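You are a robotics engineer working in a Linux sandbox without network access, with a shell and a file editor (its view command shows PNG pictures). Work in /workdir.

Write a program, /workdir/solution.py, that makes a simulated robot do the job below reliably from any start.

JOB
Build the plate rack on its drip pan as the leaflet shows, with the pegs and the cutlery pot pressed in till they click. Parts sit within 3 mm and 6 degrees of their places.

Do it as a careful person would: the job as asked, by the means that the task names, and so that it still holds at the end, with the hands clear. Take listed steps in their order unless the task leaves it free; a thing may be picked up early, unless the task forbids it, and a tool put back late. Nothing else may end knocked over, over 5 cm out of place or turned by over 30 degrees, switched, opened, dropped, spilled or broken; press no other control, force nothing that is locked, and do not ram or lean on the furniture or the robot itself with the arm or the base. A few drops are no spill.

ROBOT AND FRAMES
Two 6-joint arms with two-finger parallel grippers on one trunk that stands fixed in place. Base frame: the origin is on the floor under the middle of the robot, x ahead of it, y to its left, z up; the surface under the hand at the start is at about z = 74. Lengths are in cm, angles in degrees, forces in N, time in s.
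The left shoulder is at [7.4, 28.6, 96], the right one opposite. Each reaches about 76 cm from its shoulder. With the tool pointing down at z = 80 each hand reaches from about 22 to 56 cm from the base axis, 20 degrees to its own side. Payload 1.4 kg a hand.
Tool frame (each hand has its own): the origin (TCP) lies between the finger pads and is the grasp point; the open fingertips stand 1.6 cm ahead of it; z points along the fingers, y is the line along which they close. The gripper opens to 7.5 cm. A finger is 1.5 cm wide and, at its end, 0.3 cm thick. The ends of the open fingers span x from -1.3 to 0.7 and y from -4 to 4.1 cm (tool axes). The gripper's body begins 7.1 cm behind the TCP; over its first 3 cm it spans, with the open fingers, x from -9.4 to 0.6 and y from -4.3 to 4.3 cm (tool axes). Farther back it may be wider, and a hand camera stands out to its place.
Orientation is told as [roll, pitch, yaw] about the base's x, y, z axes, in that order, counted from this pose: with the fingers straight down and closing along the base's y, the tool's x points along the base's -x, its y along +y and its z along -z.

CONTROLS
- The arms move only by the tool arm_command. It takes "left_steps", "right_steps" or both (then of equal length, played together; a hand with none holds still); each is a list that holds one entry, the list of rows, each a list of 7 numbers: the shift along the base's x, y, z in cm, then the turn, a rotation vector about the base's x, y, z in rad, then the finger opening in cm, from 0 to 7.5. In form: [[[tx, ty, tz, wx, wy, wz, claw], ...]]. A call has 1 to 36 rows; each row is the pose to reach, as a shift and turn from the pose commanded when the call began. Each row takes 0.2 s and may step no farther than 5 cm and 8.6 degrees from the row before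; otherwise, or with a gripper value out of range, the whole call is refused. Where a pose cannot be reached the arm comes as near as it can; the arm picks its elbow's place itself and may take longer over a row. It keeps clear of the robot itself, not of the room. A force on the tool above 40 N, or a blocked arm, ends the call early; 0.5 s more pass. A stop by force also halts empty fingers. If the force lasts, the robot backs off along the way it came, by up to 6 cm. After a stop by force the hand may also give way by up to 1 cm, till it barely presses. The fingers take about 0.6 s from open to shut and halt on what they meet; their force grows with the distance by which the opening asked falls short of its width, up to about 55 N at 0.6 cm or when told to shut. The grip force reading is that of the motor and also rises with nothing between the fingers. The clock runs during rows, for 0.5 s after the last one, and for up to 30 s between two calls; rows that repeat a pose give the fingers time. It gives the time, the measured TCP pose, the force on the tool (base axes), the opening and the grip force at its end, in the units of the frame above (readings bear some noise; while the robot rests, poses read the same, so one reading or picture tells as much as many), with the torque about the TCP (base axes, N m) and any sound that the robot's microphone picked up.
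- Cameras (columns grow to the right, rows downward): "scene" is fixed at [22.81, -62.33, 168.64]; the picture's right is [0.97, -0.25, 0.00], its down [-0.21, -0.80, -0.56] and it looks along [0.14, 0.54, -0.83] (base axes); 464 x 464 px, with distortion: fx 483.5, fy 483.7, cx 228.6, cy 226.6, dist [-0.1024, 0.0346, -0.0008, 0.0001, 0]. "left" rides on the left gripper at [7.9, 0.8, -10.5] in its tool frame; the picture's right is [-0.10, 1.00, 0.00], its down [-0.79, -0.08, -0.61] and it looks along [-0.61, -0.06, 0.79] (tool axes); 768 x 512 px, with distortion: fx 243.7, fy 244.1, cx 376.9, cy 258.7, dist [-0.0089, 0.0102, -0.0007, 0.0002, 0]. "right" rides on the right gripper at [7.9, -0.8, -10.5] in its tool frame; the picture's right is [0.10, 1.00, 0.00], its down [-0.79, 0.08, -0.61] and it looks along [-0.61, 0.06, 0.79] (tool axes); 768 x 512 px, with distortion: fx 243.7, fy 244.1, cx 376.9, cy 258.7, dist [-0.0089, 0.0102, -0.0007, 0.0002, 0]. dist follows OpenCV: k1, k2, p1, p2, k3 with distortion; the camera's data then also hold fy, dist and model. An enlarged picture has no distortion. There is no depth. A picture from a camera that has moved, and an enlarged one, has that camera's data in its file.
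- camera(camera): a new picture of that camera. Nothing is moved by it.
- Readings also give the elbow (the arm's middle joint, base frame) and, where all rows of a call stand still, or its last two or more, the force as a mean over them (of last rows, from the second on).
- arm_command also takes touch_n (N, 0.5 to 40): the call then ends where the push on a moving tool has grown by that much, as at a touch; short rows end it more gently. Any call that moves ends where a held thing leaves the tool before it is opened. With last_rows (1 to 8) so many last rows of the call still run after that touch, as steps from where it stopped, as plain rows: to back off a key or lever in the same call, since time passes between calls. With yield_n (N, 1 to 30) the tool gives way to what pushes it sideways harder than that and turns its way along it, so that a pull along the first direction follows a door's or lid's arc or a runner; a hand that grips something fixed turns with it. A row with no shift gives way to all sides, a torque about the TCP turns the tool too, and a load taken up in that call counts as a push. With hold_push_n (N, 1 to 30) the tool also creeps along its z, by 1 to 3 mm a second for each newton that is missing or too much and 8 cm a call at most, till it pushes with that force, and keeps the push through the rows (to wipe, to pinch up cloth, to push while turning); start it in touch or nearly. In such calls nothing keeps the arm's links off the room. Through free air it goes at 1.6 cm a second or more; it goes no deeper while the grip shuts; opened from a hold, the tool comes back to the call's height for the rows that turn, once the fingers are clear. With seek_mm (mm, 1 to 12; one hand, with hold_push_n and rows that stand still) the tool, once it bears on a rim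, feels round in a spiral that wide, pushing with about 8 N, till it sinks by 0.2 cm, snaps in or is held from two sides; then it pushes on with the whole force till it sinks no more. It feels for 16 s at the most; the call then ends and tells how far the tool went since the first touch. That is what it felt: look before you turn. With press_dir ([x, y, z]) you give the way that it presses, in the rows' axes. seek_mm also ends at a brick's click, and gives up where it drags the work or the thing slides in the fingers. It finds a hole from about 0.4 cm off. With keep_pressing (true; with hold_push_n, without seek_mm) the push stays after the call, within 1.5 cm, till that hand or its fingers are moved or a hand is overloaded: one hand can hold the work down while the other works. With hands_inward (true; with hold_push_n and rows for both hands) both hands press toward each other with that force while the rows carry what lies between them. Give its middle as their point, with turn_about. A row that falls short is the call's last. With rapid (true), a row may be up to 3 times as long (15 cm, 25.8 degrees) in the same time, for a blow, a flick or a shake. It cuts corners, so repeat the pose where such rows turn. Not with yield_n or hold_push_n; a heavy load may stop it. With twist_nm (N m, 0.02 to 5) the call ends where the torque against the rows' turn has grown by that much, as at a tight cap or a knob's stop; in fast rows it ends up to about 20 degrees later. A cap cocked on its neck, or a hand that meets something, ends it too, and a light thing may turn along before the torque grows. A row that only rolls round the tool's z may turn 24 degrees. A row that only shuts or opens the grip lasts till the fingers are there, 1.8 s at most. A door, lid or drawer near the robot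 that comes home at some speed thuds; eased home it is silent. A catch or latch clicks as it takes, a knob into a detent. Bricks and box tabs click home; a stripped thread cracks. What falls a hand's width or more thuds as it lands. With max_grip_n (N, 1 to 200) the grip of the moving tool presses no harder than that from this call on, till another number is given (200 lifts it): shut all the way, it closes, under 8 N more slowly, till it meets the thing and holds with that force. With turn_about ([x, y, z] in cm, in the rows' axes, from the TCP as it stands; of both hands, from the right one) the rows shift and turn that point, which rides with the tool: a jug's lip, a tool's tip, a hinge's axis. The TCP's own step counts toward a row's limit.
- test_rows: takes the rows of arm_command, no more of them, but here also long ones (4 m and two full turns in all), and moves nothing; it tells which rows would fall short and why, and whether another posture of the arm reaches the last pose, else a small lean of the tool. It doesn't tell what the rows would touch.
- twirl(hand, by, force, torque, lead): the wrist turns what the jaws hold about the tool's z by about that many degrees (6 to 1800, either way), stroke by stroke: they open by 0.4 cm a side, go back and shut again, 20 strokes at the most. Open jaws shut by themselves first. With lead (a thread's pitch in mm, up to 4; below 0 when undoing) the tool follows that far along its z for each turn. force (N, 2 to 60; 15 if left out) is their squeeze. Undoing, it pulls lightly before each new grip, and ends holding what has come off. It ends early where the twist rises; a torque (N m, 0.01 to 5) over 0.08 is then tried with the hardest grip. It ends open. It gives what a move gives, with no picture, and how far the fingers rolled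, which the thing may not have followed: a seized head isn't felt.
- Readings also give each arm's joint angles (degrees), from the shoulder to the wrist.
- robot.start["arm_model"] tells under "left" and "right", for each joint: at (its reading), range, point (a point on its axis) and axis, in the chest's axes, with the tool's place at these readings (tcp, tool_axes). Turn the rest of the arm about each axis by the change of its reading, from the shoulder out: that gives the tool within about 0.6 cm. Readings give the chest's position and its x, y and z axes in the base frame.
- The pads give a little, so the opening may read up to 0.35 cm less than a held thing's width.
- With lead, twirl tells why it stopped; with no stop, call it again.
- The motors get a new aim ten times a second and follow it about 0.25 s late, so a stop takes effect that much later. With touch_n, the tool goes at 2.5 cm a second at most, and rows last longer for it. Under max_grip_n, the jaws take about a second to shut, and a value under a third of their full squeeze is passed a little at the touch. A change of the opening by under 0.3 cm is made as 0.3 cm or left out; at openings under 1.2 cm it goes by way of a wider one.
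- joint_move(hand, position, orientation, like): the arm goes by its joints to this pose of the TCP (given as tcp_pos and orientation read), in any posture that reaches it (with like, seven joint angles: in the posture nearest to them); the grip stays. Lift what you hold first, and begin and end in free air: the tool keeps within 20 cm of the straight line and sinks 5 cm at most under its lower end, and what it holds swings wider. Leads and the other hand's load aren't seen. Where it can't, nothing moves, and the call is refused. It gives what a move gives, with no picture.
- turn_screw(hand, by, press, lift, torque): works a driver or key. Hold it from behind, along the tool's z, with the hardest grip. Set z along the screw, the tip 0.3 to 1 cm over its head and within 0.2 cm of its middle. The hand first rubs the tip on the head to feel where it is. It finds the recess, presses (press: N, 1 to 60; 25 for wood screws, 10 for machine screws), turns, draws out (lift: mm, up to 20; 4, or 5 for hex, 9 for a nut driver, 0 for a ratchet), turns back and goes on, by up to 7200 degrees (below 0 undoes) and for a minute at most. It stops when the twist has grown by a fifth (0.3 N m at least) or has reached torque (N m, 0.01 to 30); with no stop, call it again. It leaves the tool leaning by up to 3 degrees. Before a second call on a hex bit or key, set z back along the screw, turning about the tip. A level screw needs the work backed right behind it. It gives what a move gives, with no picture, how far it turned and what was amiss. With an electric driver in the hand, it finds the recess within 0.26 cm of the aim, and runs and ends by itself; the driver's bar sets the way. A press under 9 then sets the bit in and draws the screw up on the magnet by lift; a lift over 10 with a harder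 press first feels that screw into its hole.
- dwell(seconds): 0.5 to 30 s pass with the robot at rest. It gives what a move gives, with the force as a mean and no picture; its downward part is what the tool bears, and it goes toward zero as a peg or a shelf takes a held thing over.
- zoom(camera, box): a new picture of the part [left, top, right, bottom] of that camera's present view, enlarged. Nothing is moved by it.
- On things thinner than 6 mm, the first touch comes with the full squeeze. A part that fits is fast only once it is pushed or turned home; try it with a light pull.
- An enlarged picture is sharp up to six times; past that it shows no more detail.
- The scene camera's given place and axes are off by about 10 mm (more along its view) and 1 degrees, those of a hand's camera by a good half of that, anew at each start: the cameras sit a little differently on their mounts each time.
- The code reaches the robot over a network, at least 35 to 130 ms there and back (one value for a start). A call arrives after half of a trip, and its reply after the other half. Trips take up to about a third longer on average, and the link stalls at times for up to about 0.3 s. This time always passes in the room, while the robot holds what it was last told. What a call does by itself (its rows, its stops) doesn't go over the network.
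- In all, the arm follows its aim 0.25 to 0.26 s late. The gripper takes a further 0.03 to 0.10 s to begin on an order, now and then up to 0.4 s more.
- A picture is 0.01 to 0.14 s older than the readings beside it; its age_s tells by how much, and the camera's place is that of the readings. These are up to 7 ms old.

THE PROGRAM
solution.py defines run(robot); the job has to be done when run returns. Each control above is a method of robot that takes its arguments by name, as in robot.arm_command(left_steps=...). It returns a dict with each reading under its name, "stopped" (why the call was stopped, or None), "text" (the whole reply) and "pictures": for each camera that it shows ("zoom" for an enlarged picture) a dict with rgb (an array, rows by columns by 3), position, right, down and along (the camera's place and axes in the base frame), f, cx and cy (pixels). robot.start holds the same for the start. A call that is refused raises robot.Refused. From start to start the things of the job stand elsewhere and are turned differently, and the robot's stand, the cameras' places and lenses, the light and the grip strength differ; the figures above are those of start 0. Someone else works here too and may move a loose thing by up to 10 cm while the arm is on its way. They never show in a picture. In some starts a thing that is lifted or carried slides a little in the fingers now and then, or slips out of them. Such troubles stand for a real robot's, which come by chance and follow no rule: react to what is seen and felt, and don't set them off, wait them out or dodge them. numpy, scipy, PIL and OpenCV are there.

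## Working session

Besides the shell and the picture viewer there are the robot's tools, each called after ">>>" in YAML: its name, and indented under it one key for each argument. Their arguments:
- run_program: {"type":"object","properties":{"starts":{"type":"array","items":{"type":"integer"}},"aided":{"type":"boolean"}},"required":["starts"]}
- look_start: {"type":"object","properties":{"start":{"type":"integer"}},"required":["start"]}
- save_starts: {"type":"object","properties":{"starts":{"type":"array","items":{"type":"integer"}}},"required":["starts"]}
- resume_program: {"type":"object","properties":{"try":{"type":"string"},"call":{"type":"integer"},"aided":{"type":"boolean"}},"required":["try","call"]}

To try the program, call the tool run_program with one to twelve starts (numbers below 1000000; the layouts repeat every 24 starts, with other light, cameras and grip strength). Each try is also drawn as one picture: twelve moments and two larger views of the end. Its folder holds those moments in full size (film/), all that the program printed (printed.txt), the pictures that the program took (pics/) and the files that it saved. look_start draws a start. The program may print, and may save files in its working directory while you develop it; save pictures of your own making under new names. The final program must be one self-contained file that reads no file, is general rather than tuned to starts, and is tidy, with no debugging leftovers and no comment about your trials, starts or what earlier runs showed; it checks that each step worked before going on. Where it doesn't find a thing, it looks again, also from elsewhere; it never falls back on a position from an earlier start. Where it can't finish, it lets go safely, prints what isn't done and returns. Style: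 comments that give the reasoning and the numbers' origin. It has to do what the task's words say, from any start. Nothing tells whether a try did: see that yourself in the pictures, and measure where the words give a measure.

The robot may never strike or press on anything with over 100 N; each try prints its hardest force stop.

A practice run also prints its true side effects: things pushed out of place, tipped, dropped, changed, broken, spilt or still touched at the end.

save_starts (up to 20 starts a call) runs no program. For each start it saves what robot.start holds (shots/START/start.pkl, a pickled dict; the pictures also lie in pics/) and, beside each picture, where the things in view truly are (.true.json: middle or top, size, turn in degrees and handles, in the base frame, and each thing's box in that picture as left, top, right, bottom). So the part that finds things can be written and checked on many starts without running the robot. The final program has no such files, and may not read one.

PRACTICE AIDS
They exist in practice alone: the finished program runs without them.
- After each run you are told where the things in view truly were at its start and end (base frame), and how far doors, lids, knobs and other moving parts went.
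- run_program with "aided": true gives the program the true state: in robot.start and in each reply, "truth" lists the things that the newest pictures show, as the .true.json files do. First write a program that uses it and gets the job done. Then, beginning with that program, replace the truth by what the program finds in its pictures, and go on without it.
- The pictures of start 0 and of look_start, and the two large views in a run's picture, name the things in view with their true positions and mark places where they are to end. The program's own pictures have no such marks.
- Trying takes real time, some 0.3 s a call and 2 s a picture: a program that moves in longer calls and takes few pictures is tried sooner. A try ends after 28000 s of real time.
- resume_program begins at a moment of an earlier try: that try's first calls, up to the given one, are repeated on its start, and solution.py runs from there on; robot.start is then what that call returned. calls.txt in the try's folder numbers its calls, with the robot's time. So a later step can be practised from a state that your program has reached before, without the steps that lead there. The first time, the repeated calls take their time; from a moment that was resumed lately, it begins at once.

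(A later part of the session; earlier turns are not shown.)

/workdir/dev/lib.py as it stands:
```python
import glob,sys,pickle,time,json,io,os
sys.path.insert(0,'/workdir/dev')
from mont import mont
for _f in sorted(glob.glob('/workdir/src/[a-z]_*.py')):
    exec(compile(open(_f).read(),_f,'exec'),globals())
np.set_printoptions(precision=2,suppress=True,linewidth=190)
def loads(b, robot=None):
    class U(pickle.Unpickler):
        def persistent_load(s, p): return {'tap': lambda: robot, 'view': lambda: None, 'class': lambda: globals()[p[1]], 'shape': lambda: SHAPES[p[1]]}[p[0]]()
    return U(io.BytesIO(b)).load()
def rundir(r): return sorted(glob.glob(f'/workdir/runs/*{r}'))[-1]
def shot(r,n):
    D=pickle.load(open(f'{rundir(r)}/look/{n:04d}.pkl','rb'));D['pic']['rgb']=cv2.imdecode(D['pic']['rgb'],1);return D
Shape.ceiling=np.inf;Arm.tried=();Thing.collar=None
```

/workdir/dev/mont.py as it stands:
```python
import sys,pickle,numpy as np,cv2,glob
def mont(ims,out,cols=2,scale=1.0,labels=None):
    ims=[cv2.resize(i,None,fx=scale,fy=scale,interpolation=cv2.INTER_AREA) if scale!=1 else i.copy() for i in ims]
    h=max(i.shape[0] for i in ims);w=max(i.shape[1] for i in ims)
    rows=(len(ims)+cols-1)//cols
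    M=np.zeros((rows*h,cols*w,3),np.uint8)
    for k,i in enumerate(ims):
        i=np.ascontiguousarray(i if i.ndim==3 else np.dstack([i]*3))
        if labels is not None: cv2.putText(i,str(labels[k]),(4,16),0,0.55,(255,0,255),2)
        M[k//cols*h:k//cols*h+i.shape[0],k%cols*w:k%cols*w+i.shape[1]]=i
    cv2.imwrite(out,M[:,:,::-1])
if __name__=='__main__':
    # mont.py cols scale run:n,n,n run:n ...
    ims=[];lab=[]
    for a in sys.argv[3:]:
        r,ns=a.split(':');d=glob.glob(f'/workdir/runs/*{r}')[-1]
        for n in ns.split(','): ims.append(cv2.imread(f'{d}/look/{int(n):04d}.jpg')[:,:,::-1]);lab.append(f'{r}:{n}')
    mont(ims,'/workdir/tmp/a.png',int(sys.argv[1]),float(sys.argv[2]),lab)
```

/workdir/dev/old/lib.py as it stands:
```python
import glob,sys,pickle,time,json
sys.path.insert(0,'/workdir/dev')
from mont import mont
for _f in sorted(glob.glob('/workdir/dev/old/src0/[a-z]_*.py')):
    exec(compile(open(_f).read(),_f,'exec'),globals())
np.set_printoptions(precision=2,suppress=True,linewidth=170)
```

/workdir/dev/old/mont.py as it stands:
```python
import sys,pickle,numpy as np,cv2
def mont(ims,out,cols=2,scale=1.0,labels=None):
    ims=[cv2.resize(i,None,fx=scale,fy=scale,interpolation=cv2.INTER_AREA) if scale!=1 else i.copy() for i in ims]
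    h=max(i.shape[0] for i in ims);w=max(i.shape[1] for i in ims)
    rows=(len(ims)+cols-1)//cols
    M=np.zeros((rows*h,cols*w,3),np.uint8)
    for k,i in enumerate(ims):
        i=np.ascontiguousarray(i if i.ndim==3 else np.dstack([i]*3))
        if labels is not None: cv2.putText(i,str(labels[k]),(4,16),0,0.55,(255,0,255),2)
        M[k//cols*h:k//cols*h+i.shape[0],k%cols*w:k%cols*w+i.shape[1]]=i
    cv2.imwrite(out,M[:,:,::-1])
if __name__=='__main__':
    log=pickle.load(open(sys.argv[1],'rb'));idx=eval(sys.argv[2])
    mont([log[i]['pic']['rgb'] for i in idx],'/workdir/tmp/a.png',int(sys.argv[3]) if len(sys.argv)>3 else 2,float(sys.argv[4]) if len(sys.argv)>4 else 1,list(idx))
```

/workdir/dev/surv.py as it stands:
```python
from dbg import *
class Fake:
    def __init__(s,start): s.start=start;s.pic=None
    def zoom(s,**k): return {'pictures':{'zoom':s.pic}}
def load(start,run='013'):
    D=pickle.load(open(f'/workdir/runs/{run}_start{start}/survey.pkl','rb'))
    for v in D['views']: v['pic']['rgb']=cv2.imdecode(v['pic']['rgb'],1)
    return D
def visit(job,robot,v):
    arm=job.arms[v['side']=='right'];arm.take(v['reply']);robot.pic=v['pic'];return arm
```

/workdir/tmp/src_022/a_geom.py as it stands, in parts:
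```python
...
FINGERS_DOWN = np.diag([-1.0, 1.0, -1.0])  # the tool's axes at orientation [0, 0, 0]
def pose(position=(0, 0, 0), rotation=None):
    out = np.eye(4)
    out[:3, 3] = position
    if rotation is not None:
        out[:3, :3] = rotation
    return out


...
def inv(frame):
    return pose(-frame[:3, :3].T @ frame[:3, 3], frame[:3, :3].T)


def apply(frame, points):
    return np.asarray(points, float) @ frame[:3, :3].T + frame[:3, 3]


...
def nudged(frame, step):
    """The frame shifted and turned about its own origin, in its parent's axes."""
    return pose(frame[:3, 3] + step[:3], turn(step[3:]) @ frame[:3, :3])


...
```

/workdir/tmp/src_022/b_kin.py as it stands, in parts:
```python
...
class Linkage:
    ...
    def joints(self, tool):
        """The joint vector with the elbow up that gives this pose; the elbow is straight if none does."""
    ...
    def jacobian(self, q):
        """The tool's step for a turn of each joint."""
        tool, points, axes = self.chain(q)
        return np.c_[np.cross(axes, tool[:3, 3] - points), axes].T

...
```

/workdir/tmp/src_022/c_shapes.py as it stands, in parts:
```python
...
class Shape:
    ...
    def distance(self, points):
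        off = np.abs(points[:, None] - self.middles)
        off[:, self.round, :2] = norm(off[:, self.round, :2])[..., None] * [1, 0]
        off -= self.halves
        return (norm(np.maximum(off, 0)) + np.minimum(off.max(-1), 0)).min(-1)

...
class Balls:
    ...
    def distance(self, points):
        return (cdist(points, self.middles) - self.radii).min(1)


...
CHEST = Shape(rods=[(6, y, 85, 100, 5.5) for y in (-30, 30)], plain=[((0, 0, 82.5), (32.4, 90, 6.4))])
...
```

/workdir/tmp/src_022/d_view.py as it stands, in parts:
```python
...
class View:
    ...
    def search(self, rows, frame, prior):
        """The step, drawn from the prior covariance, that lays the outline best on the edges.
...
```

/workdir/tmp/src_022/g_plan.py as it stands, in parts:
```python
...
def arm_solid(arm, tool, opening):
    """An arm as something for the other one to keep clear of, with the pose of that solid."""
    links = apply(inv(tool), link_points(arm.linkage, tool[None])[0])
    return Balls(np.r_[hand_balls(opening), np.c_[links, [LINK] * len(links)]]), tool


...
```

```bash
cd /workdir; cat tmp/lagfit.py | head -50; cat > tmp/t8.py <<'EOF'
exec(open('/workdir/dev/lib.py').read())
r=sys.argv[1];side=sys.argv[2];a,b=map(int,sys.argv[3:5])
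C=pickle.load(open(rundir(r)+'/calls.pkl','rb'))
j=loads(open(sorted(glob.glob(rundir(r)+'/snap/*'))[0],'rb').read());arm=j.arms[side=='right'];L=arm.linkage
def rd(o): return pose(o[side+'_tcp_pos'],Rotation.from_euler('xyz',o[side+'_orientation'],degrees=True).as_matrix()@FINGERS_DOWN)
cmd=arm.read;qc0=L.joints(cmd)
for n,(name,k,o) in enumerate(C,1):
    if name!='arm_command' or side+'_steps' not in k: continue
    rows=k[side+'_steps'][0];cmd=nudged(cmd,np.array(rows[-1][:6]));qc=L.joints(cmd);q=L.joints(rd(o))
    w=np.r_[o[side+'_ft_force'],np.array(o[side+'_torque'])*100];tau=L.jacobian(q).T@w/100
    if a<=n<=b: print(n,f'{len(rows):2d}','dcmd',np.degrees(qc-qc0),'lag',np.degrees(q-qc),'tau',tau)
    qc0=qc
EOF
python tmp/t8.py 022_start34 left 74 135
```

```text
import sys;sys.path.insert(0,'/workdir/dev')
from calls import *
D=np.degrees;R=[]
for run in ['014_start1','014_start2','014_start4']:
    T=trace(run)
    for s in LK:
        t=[x for x in T if x['s']==s]
        for p,c in zip(t,t[1:]):
            if abs(c['F'][2])<3.5 and abs(p['F'][2])<3.5 and norm(c['step'])>0 and norm(c['step'][:3])<1.0:
                R.append((run[-1]+s[0],D(p['qc']-p['q']),D(c['qc']-p['qc']),D(c['qc']-c['q']),c['q'],LK[s].jacobian(c['q'])))
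print(len(R))
im=np.full((2*330,3*420,3),255,np.uint8);col={'1l':(255,0,0),'1r':(0,0,255),'2l':(0,160,0),'2r':(200,0,200),'4l':(0,180,180),'4r':(0,0,0)}
for j in range(6):
    sc=[300,150,70,70,150,200][j];ox,oy=j%3*420+210,j//3*330+165
    cv2.line(im,(ox-200,oy),(ox+200,oy),(200,200,200));cv2.line(im,(ox,oy-160),(ox,oy+160),(200,200,200));cv2.line(im,(ox-150,oy+150),(ox+150,oy-150),(200,200,200))
    cv2.putText(im,f'j{j} {200/sc:.2f}deg half',(ox-200,oy-140),0,.5,(0,0,0))
    for k,l0,d,l1,q,J in R:
        x,y=(l0+d)[j]*sc,l1[j]*sc
        if abs(x)<205 and abs(y)<160: cv2.circle(im,(int(ox+x),int(oy-y)),1,col[k],-1)
cv2.imwrite('tmp/a.png',im)
for k in col:
    r=[x for x in R if x[0]==k]
    if len(r)<20: continue
    L0,Dd,L1=(np.array([x[5]@np.radians(x[i]) for x in r])*[1,1,1,57.3,57.3,57.3] for i in(1,2,3))
    print(k,len(r),'mean lag',L1.mean(0),'sd',L1.std(0))
    for a in range(6):
        A=np.c_[L0[:,a],Dd[:,a],np.ones(len(r))];c=np.linalg.lstsq(A,L1[:,a],rcond=None)[0];print('   ',a,c,'res %.3f'%(L1[:,a]-A@c).std(),end='')
    print()
pickle.dump(R,open('tmp/lag.pkl','wb'))
74  4 dcmd [ 0.1  -6.29 -1.67  7.77  0.06 -0.1 ] lag [-0.05 -0.02  0.48 -0.08  0.16 -0.12] tau [-0.28  0.6   0.18 -0.06 -0.19 -0.05]
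76 16 dcmd [ -32.57   52.25 -101.12   56.82   10.52  -26.11] lag [-0.14  0.59 -1.37  0.74 -0.26  0.07] tau [0.48 1.94 2.41 2.02 0.07 0.3 ]
78  7 dcmd [ -0.34   2.01   9.87 -11.73   0.3   -0.39] lag [ 0.05  0.24 -0.47  0.41 -0.56  0.36] tau [-0.45 -0.32 -0.25 -0.1  -0.19  0.  ]
80  3 dcmd [-0.11 -0.25  0.65 -0.65  0.09 -0.15] lag [ 0.06  0.5  -0.67  0.84 -0.62  0.42] tau [ 0.11  0.06 -0.32 -0.4  -0.04 -0.02]
82  3 dcmd [-0.06 -0.32  0.31 -0.4   0.12 -0.11] lag [ 0.03  0.57 -0.36  0.71 -0.21  0.28] tau [-0.23  0.2  -0.07 -0.2  -0.15 -0.02]
84  3 dcmd [ 0.01 -0.22 -0.04 -0.09 -0.16  0.05] lag [ 0.09  0.71 -0.76  0.76 -0.16  0.27] tau [-0.38 -0.38 -1.63 -1.7  -0.18 -0.28]
86  3 dcmd [-0.03 -0.21  0.31 -0.16 -0.2   0.05] lag [ 0.04  0.77 -1.1   0.79  0.09  0.19] tau [ 0.08  1.28  1.04  0.51 -0.05  0.07]
88  3 dcmd [ 0.18 -0.11  0.47 -0.11 -0.24  0.05] lag [-0.02  0.2   0.57 -0.17 -0.04  0.13] tau [-0.1   0.06 -0.85 -0.99 -0.08 -0.17]
90  3 dcmd [ 0.07  0.25 -0.78  0.43 -0.05  0.06] lag [-0.11 -0.05  1.07 -0.42  0.07  0.02] tau [-0.16  0.66 -0.02 -0.38 -0.09 -0.08]
91  4 dcmd [ 0.    1.03  0.07 -1.08 -0.06  0.07] lag [-0.07 -0.34  0.4   0.31  0.12 -0.02] tau [0.03 0.48 1.01 0.93 0.04 0.16]
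93  4 dcmd [ 0.   -0.8  -0.58  1.17  0.09 -0.09] lag [ 0.03  0.4   0.1  -0.11  0.03  0.08] tau [-0.17  0.97  0.52  0.08 -0.1  -0.02]
95  3 dcmd [-0.04 -0.38  0.64 -0.08 -0.14  0.29] lag [-0.    0.17  0.46 -0.24  0.17 -0.18] tau [-0.64 -0.64 -1.47 -1.37 -0.24 -0.26]
97  4 dcmd [-0.04  0.75  0.78 -1.51 -0.12  0.18] lag [-0.01 -0.28  0.3   0.25  0.3   0.  ] tau [-0.28  0.62  0.6   0.39 -0.1   0.01]
99  4 dcmd [ 0.03 -0.85 -0.42  1.12  0.19  0.09] lag [-0.02  0.54 -0.26  0.04  0.05 -0.03] tau [ 0.06  0.96  0.47  0.01 -0.03 -0.04]
101  3 dcmd [ 0.22 -0.91  1.76 -0.95 -0.1   0.1 ] lag [-0.09  0.49 -0.31  0.67  0.16  0.  ] tau [-0.27  0.57 -0.41 -0.77 -0.12 -0.14]
103  3 dcmd [ 0.05  0.09 -0.02 -0.29 -0.06 -0.05] lag [-0.08  0.11  0.37  0.27  0.15 -0.03] tau [-0.24  0.5   0.21 -0.01 -0.11 -0.01]
105  3 dcmd [ 0.01  0.26 -0.4   0.11 -0.   -0.03] lag [-0.    0.13 -0.39  0.36  0.09  0.02] tau [0.68 0.96 1.63 1.36 0.22 0.22]
107  3 dcmd [-0.3   0.16  0.29  0.05  0.03 -0.01] lag [ 0.02  0.13 -0.24  0.51  0.07  0.06] tau [ 0.    0.12 -0.58 -0.71 -0.09 -0.1 ]
109  4 dcmd [-0.05  0.77  0.63 -1.55  0.01 -0.03] lag [-0.01 -0.09 -0.6   1.19  0.17  0.05] tau [-0.1  -2.05 -0.8   0.26 -0.08  0.06]
110  3 dcmd [ 0.13  0.3   0.2  -0.47 -0.01 -0.01] lag [-0.04 -0.26 -0.65  1.26  0.19  0.29] tau [-0.21 -2.78 -1.41 -0.01 -0.07  0.09]
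112  5 dcmd [ 0.11 -1.08 -1.02  2.09  0.09  0.27] lag [ 0.    0.24 -0.08  0.19  0.08  0.08] tau [-0.36  0.19 -0.79 -1.01 -0.15 -0.17]
114  4 dcmd [-0.98 -0.79  2.08 -2.49  1.85 -0.3 ] lag [ 0.01  0.14  0.14  0.49 -0.38  0.03] tau [ 0.24  1.37  1.45  0.89 -0.03  0.07]
116  3 dcmd [-0.04  0.17 -0.19  0.11  0.3   0.05] lag [ 0.06 -0.07  0.34  0.2  -0.68 -0.  ] tau [ 0.36  0.22 -0.51 -0.69 -0.02 -0.14]
118  3 dcmd [-0.02  0.09 -0.32  0.08  0.28  0.07] lag [-0.03  0.1  -0.59  0.55 -0.32 -0.06] tau [0.54 1.22 1.86 1.44 0.13 0.2 ]
120  3 dcmd [ 0.24  0.06  0.44 -0.1  -0.07  0.05] lag [-0.15 -0.09  0.46 -0.12 -0.27  0.08] tau [-0.59  0.36 -0.26 -0.45 -0.26 -0.12]
122  3 dcmd [ 0.12  0.03 -0.43  0.28 -0.08 -0.02] lag [-0.14  0.04 -0.04  0.21 -0.15 -0.15] tau [-0.21  0.98  1.41  1.08 -0.11  0.15]
124  5 dcmd [-0.04  0.87  0.65 -1.41 -0.07  0.07] lag [-0.06 -0.54  0.24  0.44 -0.18 -0.21] tau [-0.66 -3.74 -2.64 -0.98 -0.2  -0.16]
125  3 dcmd [-0.05  0.3   0.18 -0.46 -0.01 -0.01] lag [-0.1  -0.39 -0.68  1.33 -0.1  -0.15] tau [-0.26 -2.5   0.02  1.33  0.06  0.25]
127  5 dcmd [ 0.01 -0.79 -1.02  1.84  0.12 -0.07] lag [-0.02  0.36 -0.3   0.26 -0.16  0.04] tau [0.28 1.03 0.91 0.49 0.06 0.08]
129  3 dcmd [ 0.23 -0.86  1.17 -0.8   0.03  0.36] lag [-0.06  0.92 -1.27  1.07 -0.25 -0.3 ] tau [ 0.12  1.08  0.67  0.18 -0.02 -0.01]
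131  4 dcmd [-0.08  0.42  1.17 -1.86  0.02  0.15] lag [ 0.01 -0.03  0.18  0.3  -0.27 -0.05] tau [-0.36  0.15 -0.46 -0.56 -0.14 -0.11]
132  3 dcmd [-0.06  0.29  0.2  -0.47 -0.01 -0.01] lag [ 0.03  0.12 -0.39  0.75 -0.2  -0.18] tau [-0.07 -0.39 -0.09  0.12  0.02  0.  ]
133  3 dcmd [-0.02  0.31  0.17 -0.47 -0.   -0.01] lag [ 0.05 -0.19 -0.42  1.05 -0.23 -0.07] tau [-0.93 -2.33 -1.51 -0.38 -0.3  -0.1 ]
135  4 dcmd [ 0.01 -0.82  0.39  0.33 -0.02  0.12] lag [ 0.06  0.11  0.08 -0.07 -0.23 -0.14] tau [-0.66 -0.13 -0.82 -0.83 -0.22 -0.16]
```

```bash
cd /workdir; dev/lg 022_start29 755 785 | cut -c1-420 | head -60; echo; dev/lg 022_start34 655 682 | cut -c1-420 | head -60
```

```text
  [755] look r RK+69/67:0.06 gr+74/64:0.04 pl+74/69:0.02 pl+80/71:0.02 fo+43/43:0.04 fo+67/67:0.01 pa+61/70:0.03 po*+74/82:0.02
  [756] look l RK+71/54:0.02 gr+60/44:0.02 pl+78/64:0.02 pl+78/59:0.01 st+73/73:0.01 po*+55/31:0.01
  [757] steer [-0.07  0.04  0.28] -> [ 0.03 -0.03  0.01] F [-0.9  1.3  0.3] play 0.14
  [758] look r RK+70/67:0.04 gr+74/65:0.01 pl+72/67:0.02 pl+81/72:0.01 fo+46/46:0.02 fo+66/66:0.01 pa+62/69:0.02 po*+75/82:0.02
  [759] look l RK+71/53:0.01 gr+59/41:0.01 pl+77/63:0.02 pl+78/59:0.01 st+72/73:0.01 po*+56/41:0.02
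   line_up -> None [[0.03, -0.05, 1.65]] tilt 0.2 F [-0.9  1.3  0.3] 
  [760] steer* [ 0.03 -0.03  0.95] -> [ 0.06 -0.05 -0.02] F [ 0.4 -0.2  0.6] play -0.14
  [761] steer* [ 0.06 -0.05  0.31] -> [ 0.04 -0.07  0.02] F [-0.2 -0.6  1.7] play -0.12
  [762] steer* [ 0.04 -0.07  0.35] -> [ 0.04  0.   -0.  ] F [-1.2 -1.5  5.2] play -0.14
  [763] steer* [0.04 0.   0.33] -> [0.11 0.07 0.26] F [-4.6 -4.8 11.4] play 0.11
  [764] look r RK+67/68:0.18 gr+74/70:0.03 pl+73/65:0.01 pl+81/71:0.01 fo+42/42:0.04 fo+63/63:0.01 pa+62/69:0.03 po*+68/72:0.08
  [765] look l RK+72/55:0.03 gr+61/45:0.03 pl+77/63:0.03 pl+79/61:0.02 st+72/73:0.01 po*+49/43:0.03
   lower -> True [[0.09, 0.08, 0.09]] tilt 0.3 F [-4.6 -4.8 11.4] 
  [766] push 7 miss [0.06 0.15 0.04 0.66 0.01 0.25] F [-2.  -0.9  9.4]
  [767] look r RK+67/65:0.12 gr+73/68:0.01 pl+74/68:0.02 pl+80/71:0.01 fo+48/48:0.01 fo+63/63:0.02 pa+60/68:0.03 po*+68/58:0.08
  [768] look l RK+72/55:0.03 gr+60/46:0.04 pl+77/62:0.02 pl+78/61:0.02 st+72/73:0.02 po*+54/41:0.02
  [769] push 13 miss [-0.03  0.11 -0.04  0.42  0.05  0.1 ] F [ 0.  -1.2 12.7]
  [770] look r RK+68/66:0.23 gr+74/68:0.04 pl+73/65:0.01 pl+80/71:0.01 fo+55/55:0.01 fo+64/64:0.02 pa+58/67:0.01 po*+63/46:0.03
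  [771] look l RK+72/55:0.02 gr+62/46:0.04 pl+77/63:0.02 pl+79/63:0.01 st+73/74:0.02 po*+56/41:0.01
  [772] push 18 miss [-0.15 -0.01 -0.15  0.46  0.38  0.05] F [ 0.5 -1.1 18.8]
  [773] look r RK+69/66:0.40 gr+75/68:0.04 pl+73/64:0.01 pl+80/72:0.01 fo+56/56:0.01 fo+65/65:0.02 pa+59/68:0.02 po*+63/50:0.02
  [774] look l RK+72/54:0.02 gr+60/46:0.03 pl+77/62:0.02 pl+79/63:0.01 st+72/72:0.02 po*+54/38:0.01
  [775] push 22 miss [-0.17 -0.01 -0.18  0.24  0.63 -0.17] F [ 1.1  1.4 17. ]
  [776] look r RK+69/67:0.50 gr+74/69:0.07 pl+72/63:0.01 pl+80/71:0.02 fo+57/57:0.03 fo+64/64:0.01 pa+59/68:0.02 po*+68/60:0.02
  [777] look l RK+72/54:0.02 gr+61/46:0.02 pl+77/63:0.01 pl+79/63:0.01 st+72/73:0.02 po*+54/39:0.03
  [778] STOP/SOUND None ["right hand out of reach, approached as far as the arm can: row 5 (row 5: the arm would meet the robot's body; short by 0.4 cm and 1.0 degrees)", 'heard: snap']
  [779] steer* [-0.2   0.01 -0.2 ] -> [-0.52 -0.47 -0.43] F [3.2 5.7 9.3] play 0.14
  [779] push 0 miss [-0.52 -0.47 -0.43 -0.94  1.71 -0.14] F [3.2 5.7 9.3]
   press -> True [[-0.75, -0.59, -0.42]] tilt 2.0 F [3.2 5.7 9.3] 
  [780] steer* [0. 0. 0.] -> [-0.08 -0.06 -0.08] F [ 1.8  4.4 13.2] play 0.14
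[781] t1110 recover row 1 steps farther than a row can; nothing moved
[781] t1110 recover row 1 steps farther than a row can; nothing moved
[781] t1110 recover row 1 steps farther than a row can; nothing moved
[781] t1110 recover row 1 steps farther than a row can; nothing moved
[781] t1110 recover row 1 steps farther than a row can; nothing moved
[781] t1110 recover row 1 steps farther than a row can; nothing moved
[782] t1115 recover row 1 steps farther than a row can; nothing moved
[782] t1115 recover row 1 steps farther than a row can; nothing moved

  [655] look l RK+72/65:0.02 gr+80/70:0.02 pl+83/62:0.01 pl+72/41:0.03 fo+49/49:0.01 pa+50/71:0.01 st+73/73:0.03 po*+65/49:0.02
   line_up -> None [[-0.04, -0.02, 1.63]] tilt 0.2 F [-0.5  0.4  1.2] 
  [656] steer* [-0.04  0.01  0.93] -> [-0.04 -0.    0.01] F [-0.6  0.   2.2] play 0.14
  [657] steer* [-0.04 -0.    0.34] -> [ 0.02 -0.01  0.03] F [-0.2  0.1  0.8] play 0.07
  [658] steer* [ 0.02 -0.01  0.36] -> [0.01 0.   0.01] F [-2.2 -1.9  6.3] play 0.01
  [659] steer* [0.01 0.   0.34] -> [0.15 0.18 0.3 ] F [-4.7 -4.3  9.3] play -0.01
  [660] look r RK+70/70:0.20 gr+73/70:0.02 pl+74/67:0.02 pl+84/74:0.02 fo+57/57:0.02 fo+62/62:0.01 pa+64/72:0.02 po*+67/67:0.06
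  [661] look l RK+72/66:0.03 gr+80/72:0.04 pl+82/65:0.02 pl+73/41:0.03 fo+54/54:0.04 pa+48/71:0.01 st+73/73:0.03 po*+67/39:0.22
   lower -> True [[0.08, 0.01, 0.15]] tilt 1.6 F [-4.7 -4.3  9.3] 
  [662] push 7 miss [-0.04  0.16  0.01  0.17 -0.37  0.04] F [1.3 0.7 5.6]
  [663] look r RK+70/71:0.18 gr+75/70:0.04 pl+76/71:0.02 pl+83/75:0.02 fo+56/56:0.05 fo+64/64:0.01 pa+63/71:0.01 po*+72/72:0.08
  [664] look l RK+72/65:0.02 gr+81/73:0.03 pl+83/65:0.02 pl+73/42:0.03 fo+49/49:0.03 pa+47/68:0.01 st+73/74:0.03 po*+67/43:0.06
  [665] push 13 miss [-0.18  0.05 -0.11  0.25  0.56  0.01] F [-1.6 -0.7 15.1]
  [666] look r RK+67/67:0.32 gr+76/70:0.07 pl+74/70:0.02 pl+83/75:0.01 fo+59/59:0.05 fo+63/63:0.01 pa+62/71:0.02 po*+73/73:0.03
  [667] look l RK+70/63:0.03 gr+80/71:0.02 pl+84/66:0.01 pl+71/40:0.02 fo+48/48:0.02 pa+47/68:0.02 st+73/73:0.03 po*+65/42:0.02
  [668] push 18 miss [-0.29 -0.1  -0.22  0.1   0.79 -0.23] F [ 0.2 -0.2 15.9]
  [669] look r RK+68/68:0.54 gr+77/70:0.10 pl+76/71:0.01 pl+83/75:0.01 fo+59/59:0.04 fo+62/62:0.01 pa+64/71:0.02 po*+74/74:0.01
  [670] look l RK+71/65:0.04 gr+80/71:0.02 pl+84/66:0.01 pl+72/41:0.02 fo+52/52:0.03 pa+47/68:0.01 st+73/73:0.03 po*+67/42:0.02
  [671] push 22 miss [-0.25 -0.01 -0.02  0.49  0.64 -0.15] F [ 4.1  3.7 14.3]
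  [672] look r RK+62/62:0.44 gr+76/70:0.12 pl+70/72:0.03 pl+83/75:0.02 fo+58/58:0.04 fo+62/62:0.02 pa+61/70:0.03 po*+75/75:0.01
  [673] look l RK+69/62:0.08 gr+78/67:0.07 pl+83/66:0.02 pl+71/44:0.02 fo+50/50:0.03 pa+46/68:0.01 st+73/73:0.03 po*+64/46:0.03
  [674] STOP/SOUND None ["right hand out of reach, approached as far as the arm can: row 5 (row 5: the arm would meet the robot's body; short by 0.5 cm and 1.0 degrees)"]
  [675] steer* [-0.33 -0.09 -0.  ] -> [-0.84 -0.47 -0.3 ] F [ 3.1  4.2 13.8] play 0.14
  [675] push 0 miss [-0.84 -0.47 -0.3  -0.71  2.34 -0.77] F [ 3.1  4.2 13.8]
   press -> False [[-1.15, -0.56, -0.41]] tilt 2.4 F [ 3.1  4.2 13.8] 
  [676] STOP/SOUND None ["right hand out of reach, approached as far as the arm can: row 4 (row 4: the arm would meet the robot's body; short by 0.6 cm and 1.0 degrees)", 'heard: snap']
  [677] steer* [-0.84 -0.42 -0.68] -> [-0.8  -0.6  -0.44] F [7.  9.5 8.2] play -0.09
  [677] push 0 miss [-0.8  -0.6  -0.44 -1.02  1.97 -1.04] F [7.  9.5 8.2]
   press -> True [[-1.07, -0.74, -0.44]] tilt 2.2 F [7.  9.5 8.2] 
  [678] steer* [0. 0. 0.] -> [-0.14  0.04 -0.15] F [ 2.7  8.6 11.8] play 0.07
[679] t914 recover row 1 steps farther than a row can; nothing moved
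[679] t914 recover row 1 steps farther than a row can; nothing moved
[679] t914 recover row 1 steps farther than a row can; nothing moved
[679] t914 recover row 1 steps farther than a row can; nothing moved
[679] t914 recover row 1 steps farther than a row can; nothing moved
[679] t914 recover row 1 steps farther than a row can; nothing moved
[680] t920 recover row 1 steps farther than a row can; nothing moved
[680] t920 recover row 1 steps farther than a row can; nothing moved
```

```bash
cd /workdir; cat > tmp/t9.py <<'EOF'
exec(open('/workdir/dev/lib.py').read())
for r,n in (('022_start29',777),('022_start34',673),('022_start29',768)):
    j=loads(shot(r,n)['post']);L,R=j.arms
    C=pickle.load(open(rundir(r)+'/calls.pkl','rb'))
    aim=nudged(R.aim,np.array(C[n][1]['right_steps'][0][-1][:6]))
    print(r,'read',R.read[:3,3],R.read[:3,2],'aim',aim[:3,3],aim[:3,2],'q',np.degrees(R.q),np.degrees(R.linkage.joints(aim)),'load',R.load)
    print('  left',L.read[:3,3],L.read[:3,2],np.degrees(L.q))
    s,f=arm_solid(L,L.read,7.5)
    for nm,t in (('read',R.read),('aim',aim)):
        b,_=arm_solid(R,t,5.7);pts=apply(t,b.middles);d=s.distance(apply(inv(f),pts))-b.radii;k=d.argmin()
        d2=CHEST.distance(pts)-b.radii
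        print('  ',nm,'to left',d.min(),b.middles[k],'to chest',d2.min(),b.middles[d2.argmin()])
    print(C[n][2]['text'].split('\n')[:3])
EOF
python tmp/t9.py; ls runs/022_start34/film
```

```text
022_start29 read [29.25 -0.92 85.06] [ 0.47  0.56 -0.68] aim [24.45 -6.42 80.47] [ 0.3   0.37 -0.88] q [ 52.39   5.57 142.85 -15.82  -1.78  -2.04] [ 52.44   7.09 143.8    0.84  -0.76  -0.42] load [ 0.   -7.63 -7.08 -3.12 -0.2  -0.16]
  left [11.62  5.56 93.2 ] [ 0.62 -0.23 -0.75] [-94.45 -14.42 131.6   49.01  39.87 -70.14]
   read to left 9.30130465113545 [-11.39  -0.25 -16.63] to chest 2.088150507944952 [  8.5   0.  -11.3]
   aim to left 9.291732150379028 [-11.39  -0.05 -16.63] to chest -1.6167751657546403 [  8.5   0.  -11.3]
['t: 1105.7', 'left_tcp_pos: [11.63, 5.54, 93.2]', 'left_orientation: [-1.0, -41.8, -18.9]']
022_start34 read [ 32.66 -10.58  86.31] [ 0.54  0.58 -0.61] aim [ 26.24 -14.88  81.  ] [ 0.33  0.41 -0.85] q [ 31.08  -6.47 154.74 -19.59  12.48  -9.51] [ 31.29  -4.89 155.92  -1.39  10.43  -7.82] load [ 0.   -6.89 -7.52 -3.56  0.25 -0.16]
  left [17.25 -4.6  92.79] [ 0.6  -0.24 -0.76] [-82.03   6.   114.33  36.57  34.36 -56.55]
   read to left 6.650963898190289 [ -4.67   1.58 -23.85] to chest 4.410345231457498 [  8.5   0.  -11.3]
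   aim to left 6.56277840112018 [ -4.58   1.33 -23.91] to chest -1.504815070927382 [  8.5   0.  -11.3]
['t: 906.8', 'left_tcp_pos: [17.26, -4.6, 92.74]', 'left_orientation: [-3.1, -40.5, -17.1]']
022_start29 read [30.02 -0.66 85.74] [ 0.49  0.57 -0.66] aim [27.47 -3.32 82.98] [ 0.41  0.48 -0.78] q [ 51.84   5.47 141.62 -15.46  -1.89  -2.77] [ 52.36   5.93 142.82  -7.64  -1.94  -1.89] load [ 0.   -2.43 -2.25 -0.95 -0.06 -0.04]
  left [11.62  5.56 93.2 ] [ 0.62 -0.23 -0.75] [-94.45 -14.42 131.6   49.01  39.87 -70.14]
   read to left 9.485651319730586 [ -4.38  -0.24 -24.02] to chest 2.882397656796201 [  8.5   0.  -11.3]
   aim to left 9.24567164703119 [-11.39  -0.23 -16.63] to chest 0.5123155565206745 [  8.5   0.  -11.3]
['t: 1097.2', 'left_tcp_pos: [11.63, 5.54, 93.21]', 'left_orientation: [-1.0, -41.8, -18.9]']
00_0s.png
01_36s.png
02_87s.png
03_122s.png
04_154s.png
05_221s.png
06_275s.png
07_396s.png
08_495s.png
09_678s.png
10_795s.png
11_921s.png
```

```bash
cd /workdir; dev/lg 022_start29 40 240 | grep -vE "^  \[[0-9]+\] look . (pa|st|gr|RK|$)" | cut -c1-200 | head -90;  dev/lg 022_start29 62 68 | cut -c1-200
```

```text
   survey -> ..  
  find pan True [36.4  5.6 74. ]z[0. 0. 1.] yaw 89 cpu 6
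  find stand True [ 34.4 -25.8  74. ]z[-0.  0.  1.] yaw -90 cpu 11
  find green rail True [33.2 48.4 75. ]z[ 0.01 -0.02  1.  ] yaw -1 cpu 5
  find plain rail True [33.2 42.8 74.9]z[ 0.01 -0.01  1.  ] yaw 179 cpu 5
  find plain rail True [33.2 37.1 74.8]z[0.   0.01 1.  ] yaw 178 cpu 5
  find foot True [18.8  9.7 73.9]z[-0.02  0.01  1.  ] yaw 71 cpu 5
  find foot True [28.9 31.9 74.7]z[-0.   -0.03  1.  ] yaw -1 cpu 5
  find pot True [ 22.8 -32.4  77.6]z[ 0.04 -1.    0.  ] yaw -96 cpu 2
[41] t50 fetch left foot
[41] t50 choose left foot
   choose -> (left foot [2.  0.  2.2]z[ 0.17  0.   -0.98])  
[41] t50 pick left foot [2.  0.  2.2]z[ 0.17  0.   -0.98]
   pick -> None inhand [-0.03 -0.01 -0.14  1.44 -0.01  0.12] w 2.34 
   fetch -> foot  
[48] t87 fit left foot foot
  [53] steer [-0.08  0.15  0.13] -> [-0.02  0.11  0.01] F [-2.3  0.9  1. ] play 0.14
  [55] steer [0.02 0.14 0.01] -> [-0.02  0.07 -0.09] F [ 1.5 -0.6 -0.4] play 0.14
   line_up -> None [[-0.02, 0.08, 0.86], [-0.02, 0.09, 0.9]] tilt 0.3 F [ 1.5 -0.6 -0.4] 
  [57] steer* [-0.03  0.08  0.83] -> [ 0.04 -0.07  0.02] F [-0.9 -0.6  0.5] play -0.12
  [58] steer* [ 0.04 -0.07  0.35] -> [-0.02 -0.05  0.24] F [-0.5  0.2  5.6] play -0.12
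  [59] steer* [-0.02 -0.05  0.57] -> [-0.03 -0.06  0.52] F [-0.2  0.3 13.5] play -0.14
   lower -> True [[0.03, -0.09, 0.03], [0.03, -0.05, 0.02]] tilt 0.1 F [-0.2  0.3 13.5] 
  [61] steer* [0. 0. 0.] -> [ 0.02 -0.02  0.08] F [ 1.2 -0.6  5.4] play 0.05
   accept -> None [[0.01, -0.09, 0.02], [0.01, -0.05, -0.01]] tilt 0.1 F  
   fit -> None [[0.01, -0.09, 0.02], [0.01, -0.05, -0.01]] tilt 0.1 F  
[64] t104 fetch right foot
[64] t104 choose right foot
   choose -> (left foot [ 0.1 -0.2  4.1]z[ 0.04 -0.08 -1.  ])  
[64] t104 pick left foot [ 0.1 -0.2  4.1]z[ 0.04 -0.08 -1.  ]
[67] t108 recover the foot did not show where expected
[67] t108 lose foot
[68] t111 survey
   survey -> ..  
  find foot True [18.7  9.5 74. ]z[0.01 0.   1.  ] yaw 72 cpu 4
[101] t153 fetch right foot
[101] t153 choose right foot
   choose -> (right foot [-0.  -0.2  4.1]z[-0.   -0.09 -1.  ])  
[101] t153 pick right foot [-0.  -0.2  4.1]z[-0.   -0.09 -1.  ]
[106] t166 recover the foot did not show where expected
[106] t166 lose foot
[107] t168 survey
   survey -> ..  
  find foot True [18.7  9.6 74. ]z[ 0.01 -0.01  1.  ] yaw 72 cpu 4
[142] t218 fetch right foot
[142] t218 choose right foot
   choose -> (left foot [-0.  -0.2  4.1]z[-0.   -0.09 -1.  ])  
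[142] t218 pick left foot [-0.  -0.2  4.1]z[-0.   -0.09 -1.  ]
[145] t227 recover the foot did not show where expected
[145] t227 lose foot
[146] t230 survey
   survey -> ..  
  find foot True [18.8  9.5 73.9]z[-0. -0.  1.] yaw 72 cpu 6
[186] t280 fetch right foot
[186] t280 choose right foot
   choose -> (right foot [ 0.1 -0.2  4.1]z[ 0.04 -0.08 -1.  ])  
[186] t280 pick right foot [ 0.1 -0.2  4.1]z[ 0.04 -0.08 -1.  ]
[189] t293 recover the foot did not show where expected
[189] t293 lose foot
[190] t295 survey
   survey -> ..  cpu 5
  find foot True [18.8  9.5 74. ]z[-0.01  0.    1.  ] yaw 72 cpu 4
[226] t349 fetch right foot
[226] t349 choose right foot
   choose -> (left foot [6.  0.  2.2]z[-0.42  0.   -0.91])  
[226] t349 pick left foot [6.  0.  2.2]z[-0.42  0.   -0.91]
   pick -> None inhand [ 0.03  0.   -0.06  0.26 -0.57  0.  ] w 2.34 
[234] t365 pass_over foot [ 38.   4. 102.]z[ 0.6  -0.22 -0.77] [-6.7  0.2  4.1]z[ 0.04  0.08 -1.  ]
  [64] look l pa+58/67:0.13 st+74/60:0.04 pl+77/69:0.04 pl+78/78:0.02 fo+68/61:0.11
   accept -> None [[0.01, -0.09, 0.02], [0.01, -0.05, -0.01]] tilt 0.1 F  
   fit -> None [[0.01, -0.09, 0.02], [0.01, -0.05, -0.01]] tilt 0.1 F  
[64] t104 fetch right foot
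[64] t104 choose right foot
   choose -> (left foot [ 0.1 -0.2  4.1]z[ 0.04 -0.08 -1.  ])  
[64] t104 pick left foot [ 0.1 -0.2  4.1]z[ 0.04 -0.08 -1.  ]
  [66] look l RK+65/73:0.11 fo+86/86:0.02 pa+62/73:0.02 st+68/58:0.04 gr+78/81:0.14 pl+85/83:0.01 pl+83/82:0.01
  [67] look l RK+65/73:0.06 fo+86/86:0.01 pa+62/73:0.02 st+69/58:0.05 gr+78/82:0.11 pl+86/83:0.00 pl+83/82:0.01
[67] t108 recover the foot did not show where expected
[67] t108 lose foot
[68] t111 survey
```

```bash
cd /workdir; dev/lg 022_start29 226 262 | cut -c1-200; python dev/mont.py 3 0.65 022_start29:66,105,144,188,229,236
```

```text
  [226] look r st+67/56:0.09 po+58/46:0.04
   survey -> ..  cpu 5
  find foot True [18.8  9.5 74. ]z[-0.01  0.    1.  ] yaw 72 cpu 4
[226] t349 fetch right foot
[226] t349 choose right foot
   choose -> (left foot [6.  0.  2.2]z[-0.42  0.   -0.91])  
[226] t349 pick left foot [6.  0.  2.2]z[-0.42  0.   -0.91]
  [229] look l RK+62/67:0.11 fo+66/71:0.02 pa+56/64:0.03 fo+66/44:0.09
  [231] look l RK+78/82:0.08 fo+79/80:0.02 pa+76/83:0.01 fo+65/50:0.02
  [234] look l RK+73/79:0.07 fo+75/78:0.01 pa+70/83:0.02 fo*+65/54:0.05
   pick -> None inhand [ 0.03  0.   -0.06  0.26 -0.57  0.  ] w 2.34 
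[234] t365 pass_over foot [ 38.   4. 102.]z[ 0.6  -0.22 -0.77] [-6.7  0.2  4.1]z[ 0.04  0.08 -1.  ]
  [236] look l RK+68/66:0.20 fo+70/65:0.02 pa+65/67:0.02 st+68/41:0.02 pl+73/73:0.01 fo*+71/62:0.03
  [238] look r RK+59/65:0.17 fo+69/69:0.03 pa+58/64:0.04 st+78/78:0.03 pl+78/73:0.06 fo+58/51:0.09
  [240] look r RK+57/64:0.06 fo+59/64:0.09 pa+59/66:0.07 st+59/59:0.05 fo+59/58:0.04
  [245] look r RK+68/79:0.04 fo+86/86:0.01 pa+65/78:0.00 st+57/57:0.03 fo*+65/59:0.05
   pass_over -> None inhand [ 0.06  0.12  0.02 -0.9   0.26  0.13] w 0.67 
   fetch -> foot  
[245] t389 fit right foot foot
  [247] look r RK+73/79:0.11 pa+73/79:0.04 st+68/56:0.04 fo*+73/70:0.03
  [249] look r RK+74/81:0.08 pa+74/81:0.02 st+73/59:0.06 fo*+71/70:0.02
  [250] steer [-0.1  -0.    0.17] -> [ 0.06  0.04 -0.06] F [ 0.6 -0.4  0.5] play 0.14
  [251] look r RK+74/78:0.05 pa+73/78:0.03 st+74/61:0.04 fo*+72/71:0.01
   line_up -> None [[0.04, 0.01, 0.92], [0.04, 0.0, 0.87]] tilt 0.2 F [ 0.6 -0.4  0.5] 
  [252] steer* [0.06 0.   0.86] -> [-0.05  0.07  0.03] F [-0.9  0.6 -0.3] play -0.14
  [253] steer* [-0.05  0.07  0.36] -> [-0.1   0.04  0.22] F [-0.6 -1.1  5.7] play 0.14
  [254] steer* [-0.1   0.04  0.55] -> [-0.05  0.04  0.46] F [-1.8 -0.7 12.9] play 0.14
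  [255] look r RK+71/75:0.11 pa+71/75:0.01 st+76/62:0.06 fo*+69/67:0.02
   lower -> True [[-0.08, 0.07, -0.04], [-0.08, 0.04, -0.06]] tilt 0.1 F [-1.8 -0.7 12.9] 
  [256] steer* [0. 0. 0.] -> [ 0.02 -0.    0.09] F [1.9 0.4 5.5] play -0.07
  [259] look r RK+74/78:0.15 pa+74/78:0.06 st+67/54:0.02 fo+64/55:0.07
   accept -> None [[-0.03, 0.05, -0.01], [-0.03, 0.01, -0.0]] tilt 0.2 F  
   fit -> None [[-0.03, 0.05, -0.01], [-0.03, 0.01, -0.0]] tilt 0.2 F  
[259] t404 fetch back rail
[259] t404 choose back rail
   choose -> (left plain rail [0.  0.  2.2]z[-0.17  0.   -0.98])  
[259] t404 pick left plain rail [0.  0.  2.2]z[-0.17  0.   -0.98]
  [262] look l RK+59/58:0.16 fo+68/66:0.05 pa+62/63:0.02 gr+81/87:0.04 pl+81/90:0.00 pl+75/85:0.00
```

View /workdir/tmp/a.png

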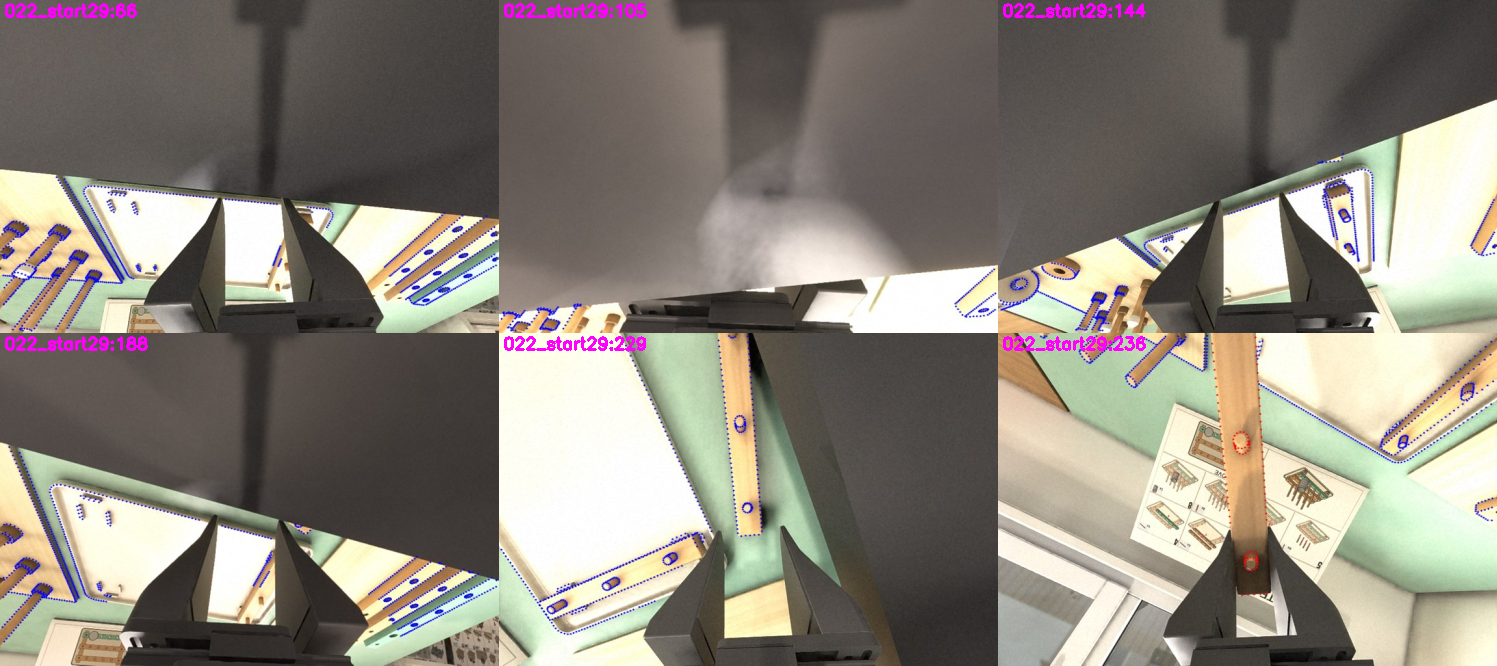

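```bash
cd /workdir; cat > tmp/t5.py <<'EOF'
exec(open('/workdir/dev/lib.py').read())
for r in sorted(glob.glob('/workdir/runs/02[12]_*')):
    r=r.split('/')[-1];last=None;out=[]
    L=[l for l in open(rundir(r)+'/log.txt') if re.search(r' po\+',l)] if (re:=__import__('re')) else 0
    ns=[int(l.split(']')[0].split('[')[1]) for l in L]
    for n in ns[:1]+ns[len(ns)//3::max(1,len(ns)//3)]+ns[-1:]:
        D=pickle.load(open(f'{rundir(r)}/look/{n:04d}.pkl','rb')); j=loads(D['post']); p=[t for t in j.kit if t.kind=='pot'][0]
        m=(inv(j.stand.frame)@p.frame); out.append(f'{n}:{apply(m,(0,0,4))}')
    print(r,*out)
EOF
python tmp/t5.py; cat dev/layouts.py
```

```text
021_start24 49:[ 2.75 21.88  2.91] 120:[ 2.75 21.86  2.95] 211:[ 2.74 21.86  2.94] 300:[ 2.74 21.86  2.94]
021_start26 44:[-29.28 -17.88   3.  ] 548:[-29.31 -17.91   3.01] 679:[-29.32 -17.93   2.99] 732:[-19.54  -9.7   26.79] 732:[-19.54  -9.7   26.79]
021_start28 68:[-31.89 -13.15   3.04] 174:[-31.9  -13.14   3.01] 556:[-31.9  -13.14   3.  ] 592:[-21.37  -2.65  28.63] 592:[-21.37  -2.65  28.63]
021_start29 69:[ 10.55 -11.23   3.68] 150:[ 10.48 -11.24   3.75] 226:[ 10.47 -11.23   3.74] 304:[ 10.46 -11.23   3.74] 310:[ 10.46 -11.23   3.74]
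021_start30 116:[ -6.05 -14.48   3.72] 636:[ -6.48 -14.2    3.63] 758:[ -6.51 -14.2    3.66] 850:[ -6.52 -14.2    3.68]
021_start34 95:[13.84 -2.53  3.79] 108:[13.79 -2.52  3.71] 170:[13.81 -2.47  3.69] 572:[13.84 -2.48  3.68]
022_start24 96:[ 2.73 21.89  2.94] 217:[ 2.73 21.85  2.92] 334:[ 2.74 21.86  2.93] 712:[ 2.74 21.88  2.93]
022_start26 43:[-29.29 -17.88   3.  ] 203:[-29.3  -17.89   3.  ] 648:[-29.32 -17.89   3.01] 688:[-20.51  -4.67  28.48]
022_start28 92:[-31.88 -13.19   3.01] 410:[-31.89 -13.16   2.96] 495:[-31.91 -13.13   2.98] 590:[-31.91 -13.11   2.99]
022_start29 70:[ 10.54 -11.22   3.66] 144:[ 10.46 -11.24   3.74] 193:[ 10.46 -11.23   3.75] 744:[ 10.46 -10.67   3.74]
022_start30 97:[ -6.07 -14.48   3.72] 123:[ -6.07 -14.53   3.74] 137:[ -6.07 -14.53   3.74] 148:[ -6.08 -14.53   3.73]
022_start34 149:[13.8  -2.47  3.76] 163:[13.71 -2.51  3.71] 185:[13.66 -2.5   3.69] 638:[13.55 -2.93  3.68] 638:[13.55 -2.93  3.68]
from surv import *
class Sim:
    """perfect kinematic robot"""
    def __init__(s,start):
        s.start=dict(start,pictures=pickle.load(open('/workdir/shots/1/start.pkl','rb'))['pictures']);s.Refused=ZeroDivisionError;s.T={k:pose(start[k+'_tcp_pos'],Rotation.from_euler('xyz',start[k+'_orientation'],degrees=True).as_matrix()@FINGERS_DOWN) for k in('left','right')};s.w={'left':7.5,'right':7.5};s.rows=0;s.holdw=1
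    def arm_command(s,**k):
        for side in s.T:
            if side+'_steps' in k:
                rows=np.array(k[side+'_steps'][0]);P=[pose()]+[pose(r[:3],turn(r[3:6])) for r in rows];s.rows+=len(rows)+2.5
                for a,b in zip(P,P[1:]): g=gap(b,a);assert norm(g[:3])<5 and norm(g[3:])<.15,g
                assert len(rows)<=36
                s.T[side]=nudged(s.T[side],rows[-1,:6]);s.w[side]=max(rows[-1,6],s.holdw)
        out={'text':'','stopped':None}
        for side,T in s.T.items():
            out.update({side+'_tcp_pos':T[:3,3],side+'_orientation':Rotation.from_matrix(T[:3,:3]@FINGERS_DOWN).as_euler('xyz',degrees=True),side+'_grip_width':s.w[side],side+'_ft_force':[0,0,0]})
        return out
def desc(g): return f'x{g[0,3]:.0f}z{g[2,3]:.1f}l{math.degrees(math.acos(-g[2,2])):.0f}'
class Dry(Job):
    def gather(s,*a): pass
    def inspect(s): pass
    def look(s,arm,box,watched=(),fingers=False): s.view=None;arm.robot.rows+=6;return s.world.things
    def close_on(s,arm,thing,grasp,**k):
        arm.robot.holdw=max(HANDLING[thing.kind].widths)-.1;s.log.append(f'{thing.kind[0]}:{arm.side[0].upper()}{desc(grasp)}');super().close_on(arm,thing,grasp)
    def press(s,place,thing,aside): thing.holder.line(s.goal(place)@inv(thing.frame));thing.holder.clicks=1;return True
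    def lower(s,place,thing,aside): thing.holder.line(s.goal(place)@inv(thing.frame));return True
    def post_witness(s,place,thing):
        o=super().post_witness(place,thing)
        if not o: s.log.append('NOWITNESS');return
        t=s.goal(place)[:3,3]+3*UP;a,b=t-o.eye[:3,3],t-thing.holder.eye[:3,3];s.wit.append(f'{abs(wrap(yaw_of(a)-yaw_of(b))):.0f}/{angle_between(a,UP)-90:.0f}/{norm(a):.0f}');return o
    def pass_over(s,*a): s.log.append('=>');super().pass_over(*a)
    def recover(s,t,put_back=False): s.log.append(f'TROUBLE {t}');raise t
World.swap_if_better=lambda *a:False
def layout(s,rng=None):
    D=load(s);job=Dry(Sim(D['start']));job.log=[];job.wit=[];w=job.world;tr=truth_things(D['truth'])
    T=pickle.load(open(f'/workdir/tmp/pot{s}.pkl','rb'))[0];T=aligned(T,2,unit(T[:3,2]*[1,1,0]));T[2,3]=76.9+.8*(s not in(0,2,3,4));tr.append(('pot',T,0))
    for t in job.kit:
        i=[k for k,_,_ in tr].index(t.kind);t.frame=tr.pop(i)[1]
        for a in job.arms: a.given_mount=pose((7.9,0,-10.5),np.array([[0,1,0],[-.79,0,-.61],[-.61,0,.79]]).T)
        if t.kind in('foot','plain rail','green rail'): t.frame[2,3]=max(t.frame[2,3],74)
        w.enter(t,spread(.1,.5))
    if rng is not None:
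        shift=pose((*rng.uniform(-4,4,2),0))
        for t in job.kit: t.frame=shift@t.frame
        pot=job.kit[-1]
        for _ in range(200):
            c=apply(job.stand.frame,(*rng.uniform([-35,-15],[22,25]),0));F=pose((*c[:2],77.7),yawed(rng.uniform(0,360)))@pose((-4.2,0,0),turn([0,math.pi/2,0]))
            if 22<c[0]<60 and c[1]>-55 and job.room(without=pot).distance(apply(F,np.linspace((0,0,1),(0,0,7.4),6))).min()>2.85: pot.frame=F;break
        g=job.kit[2]
        if rng.random()<.4: g.frame=g.frame@pose(rotation=yawed(180))
    job.orient_pan(None)
    return job
if __name__=='__main__':
    for s in map(int,sys.argv[1:]):
        job=layout(s%12,np.random.default_rng(s) if s>11 else None);t0=time.time()
        try: job.plan();[job.fill(p) for p in job.places];job.clear_off()
        except Failed as e: job.log.append(f'FAILED {e}')
        f=lambda T,k=0:f'({T[0,3]:.0f},{T[1,3]:.0f},{yaw_of(T[:,k]):.0f})'
        print(s,f(job.pan.frame),' '.join(x for i,x in enumerate(job.log) if x[0] not in 'ls' or int(x[-2:].replace('l',''))>45),'cpu',round(time.time()-t0),'t',round(job.arms[0].robot.rows*.2),'\n   ',*job.wit,flush=True)
```

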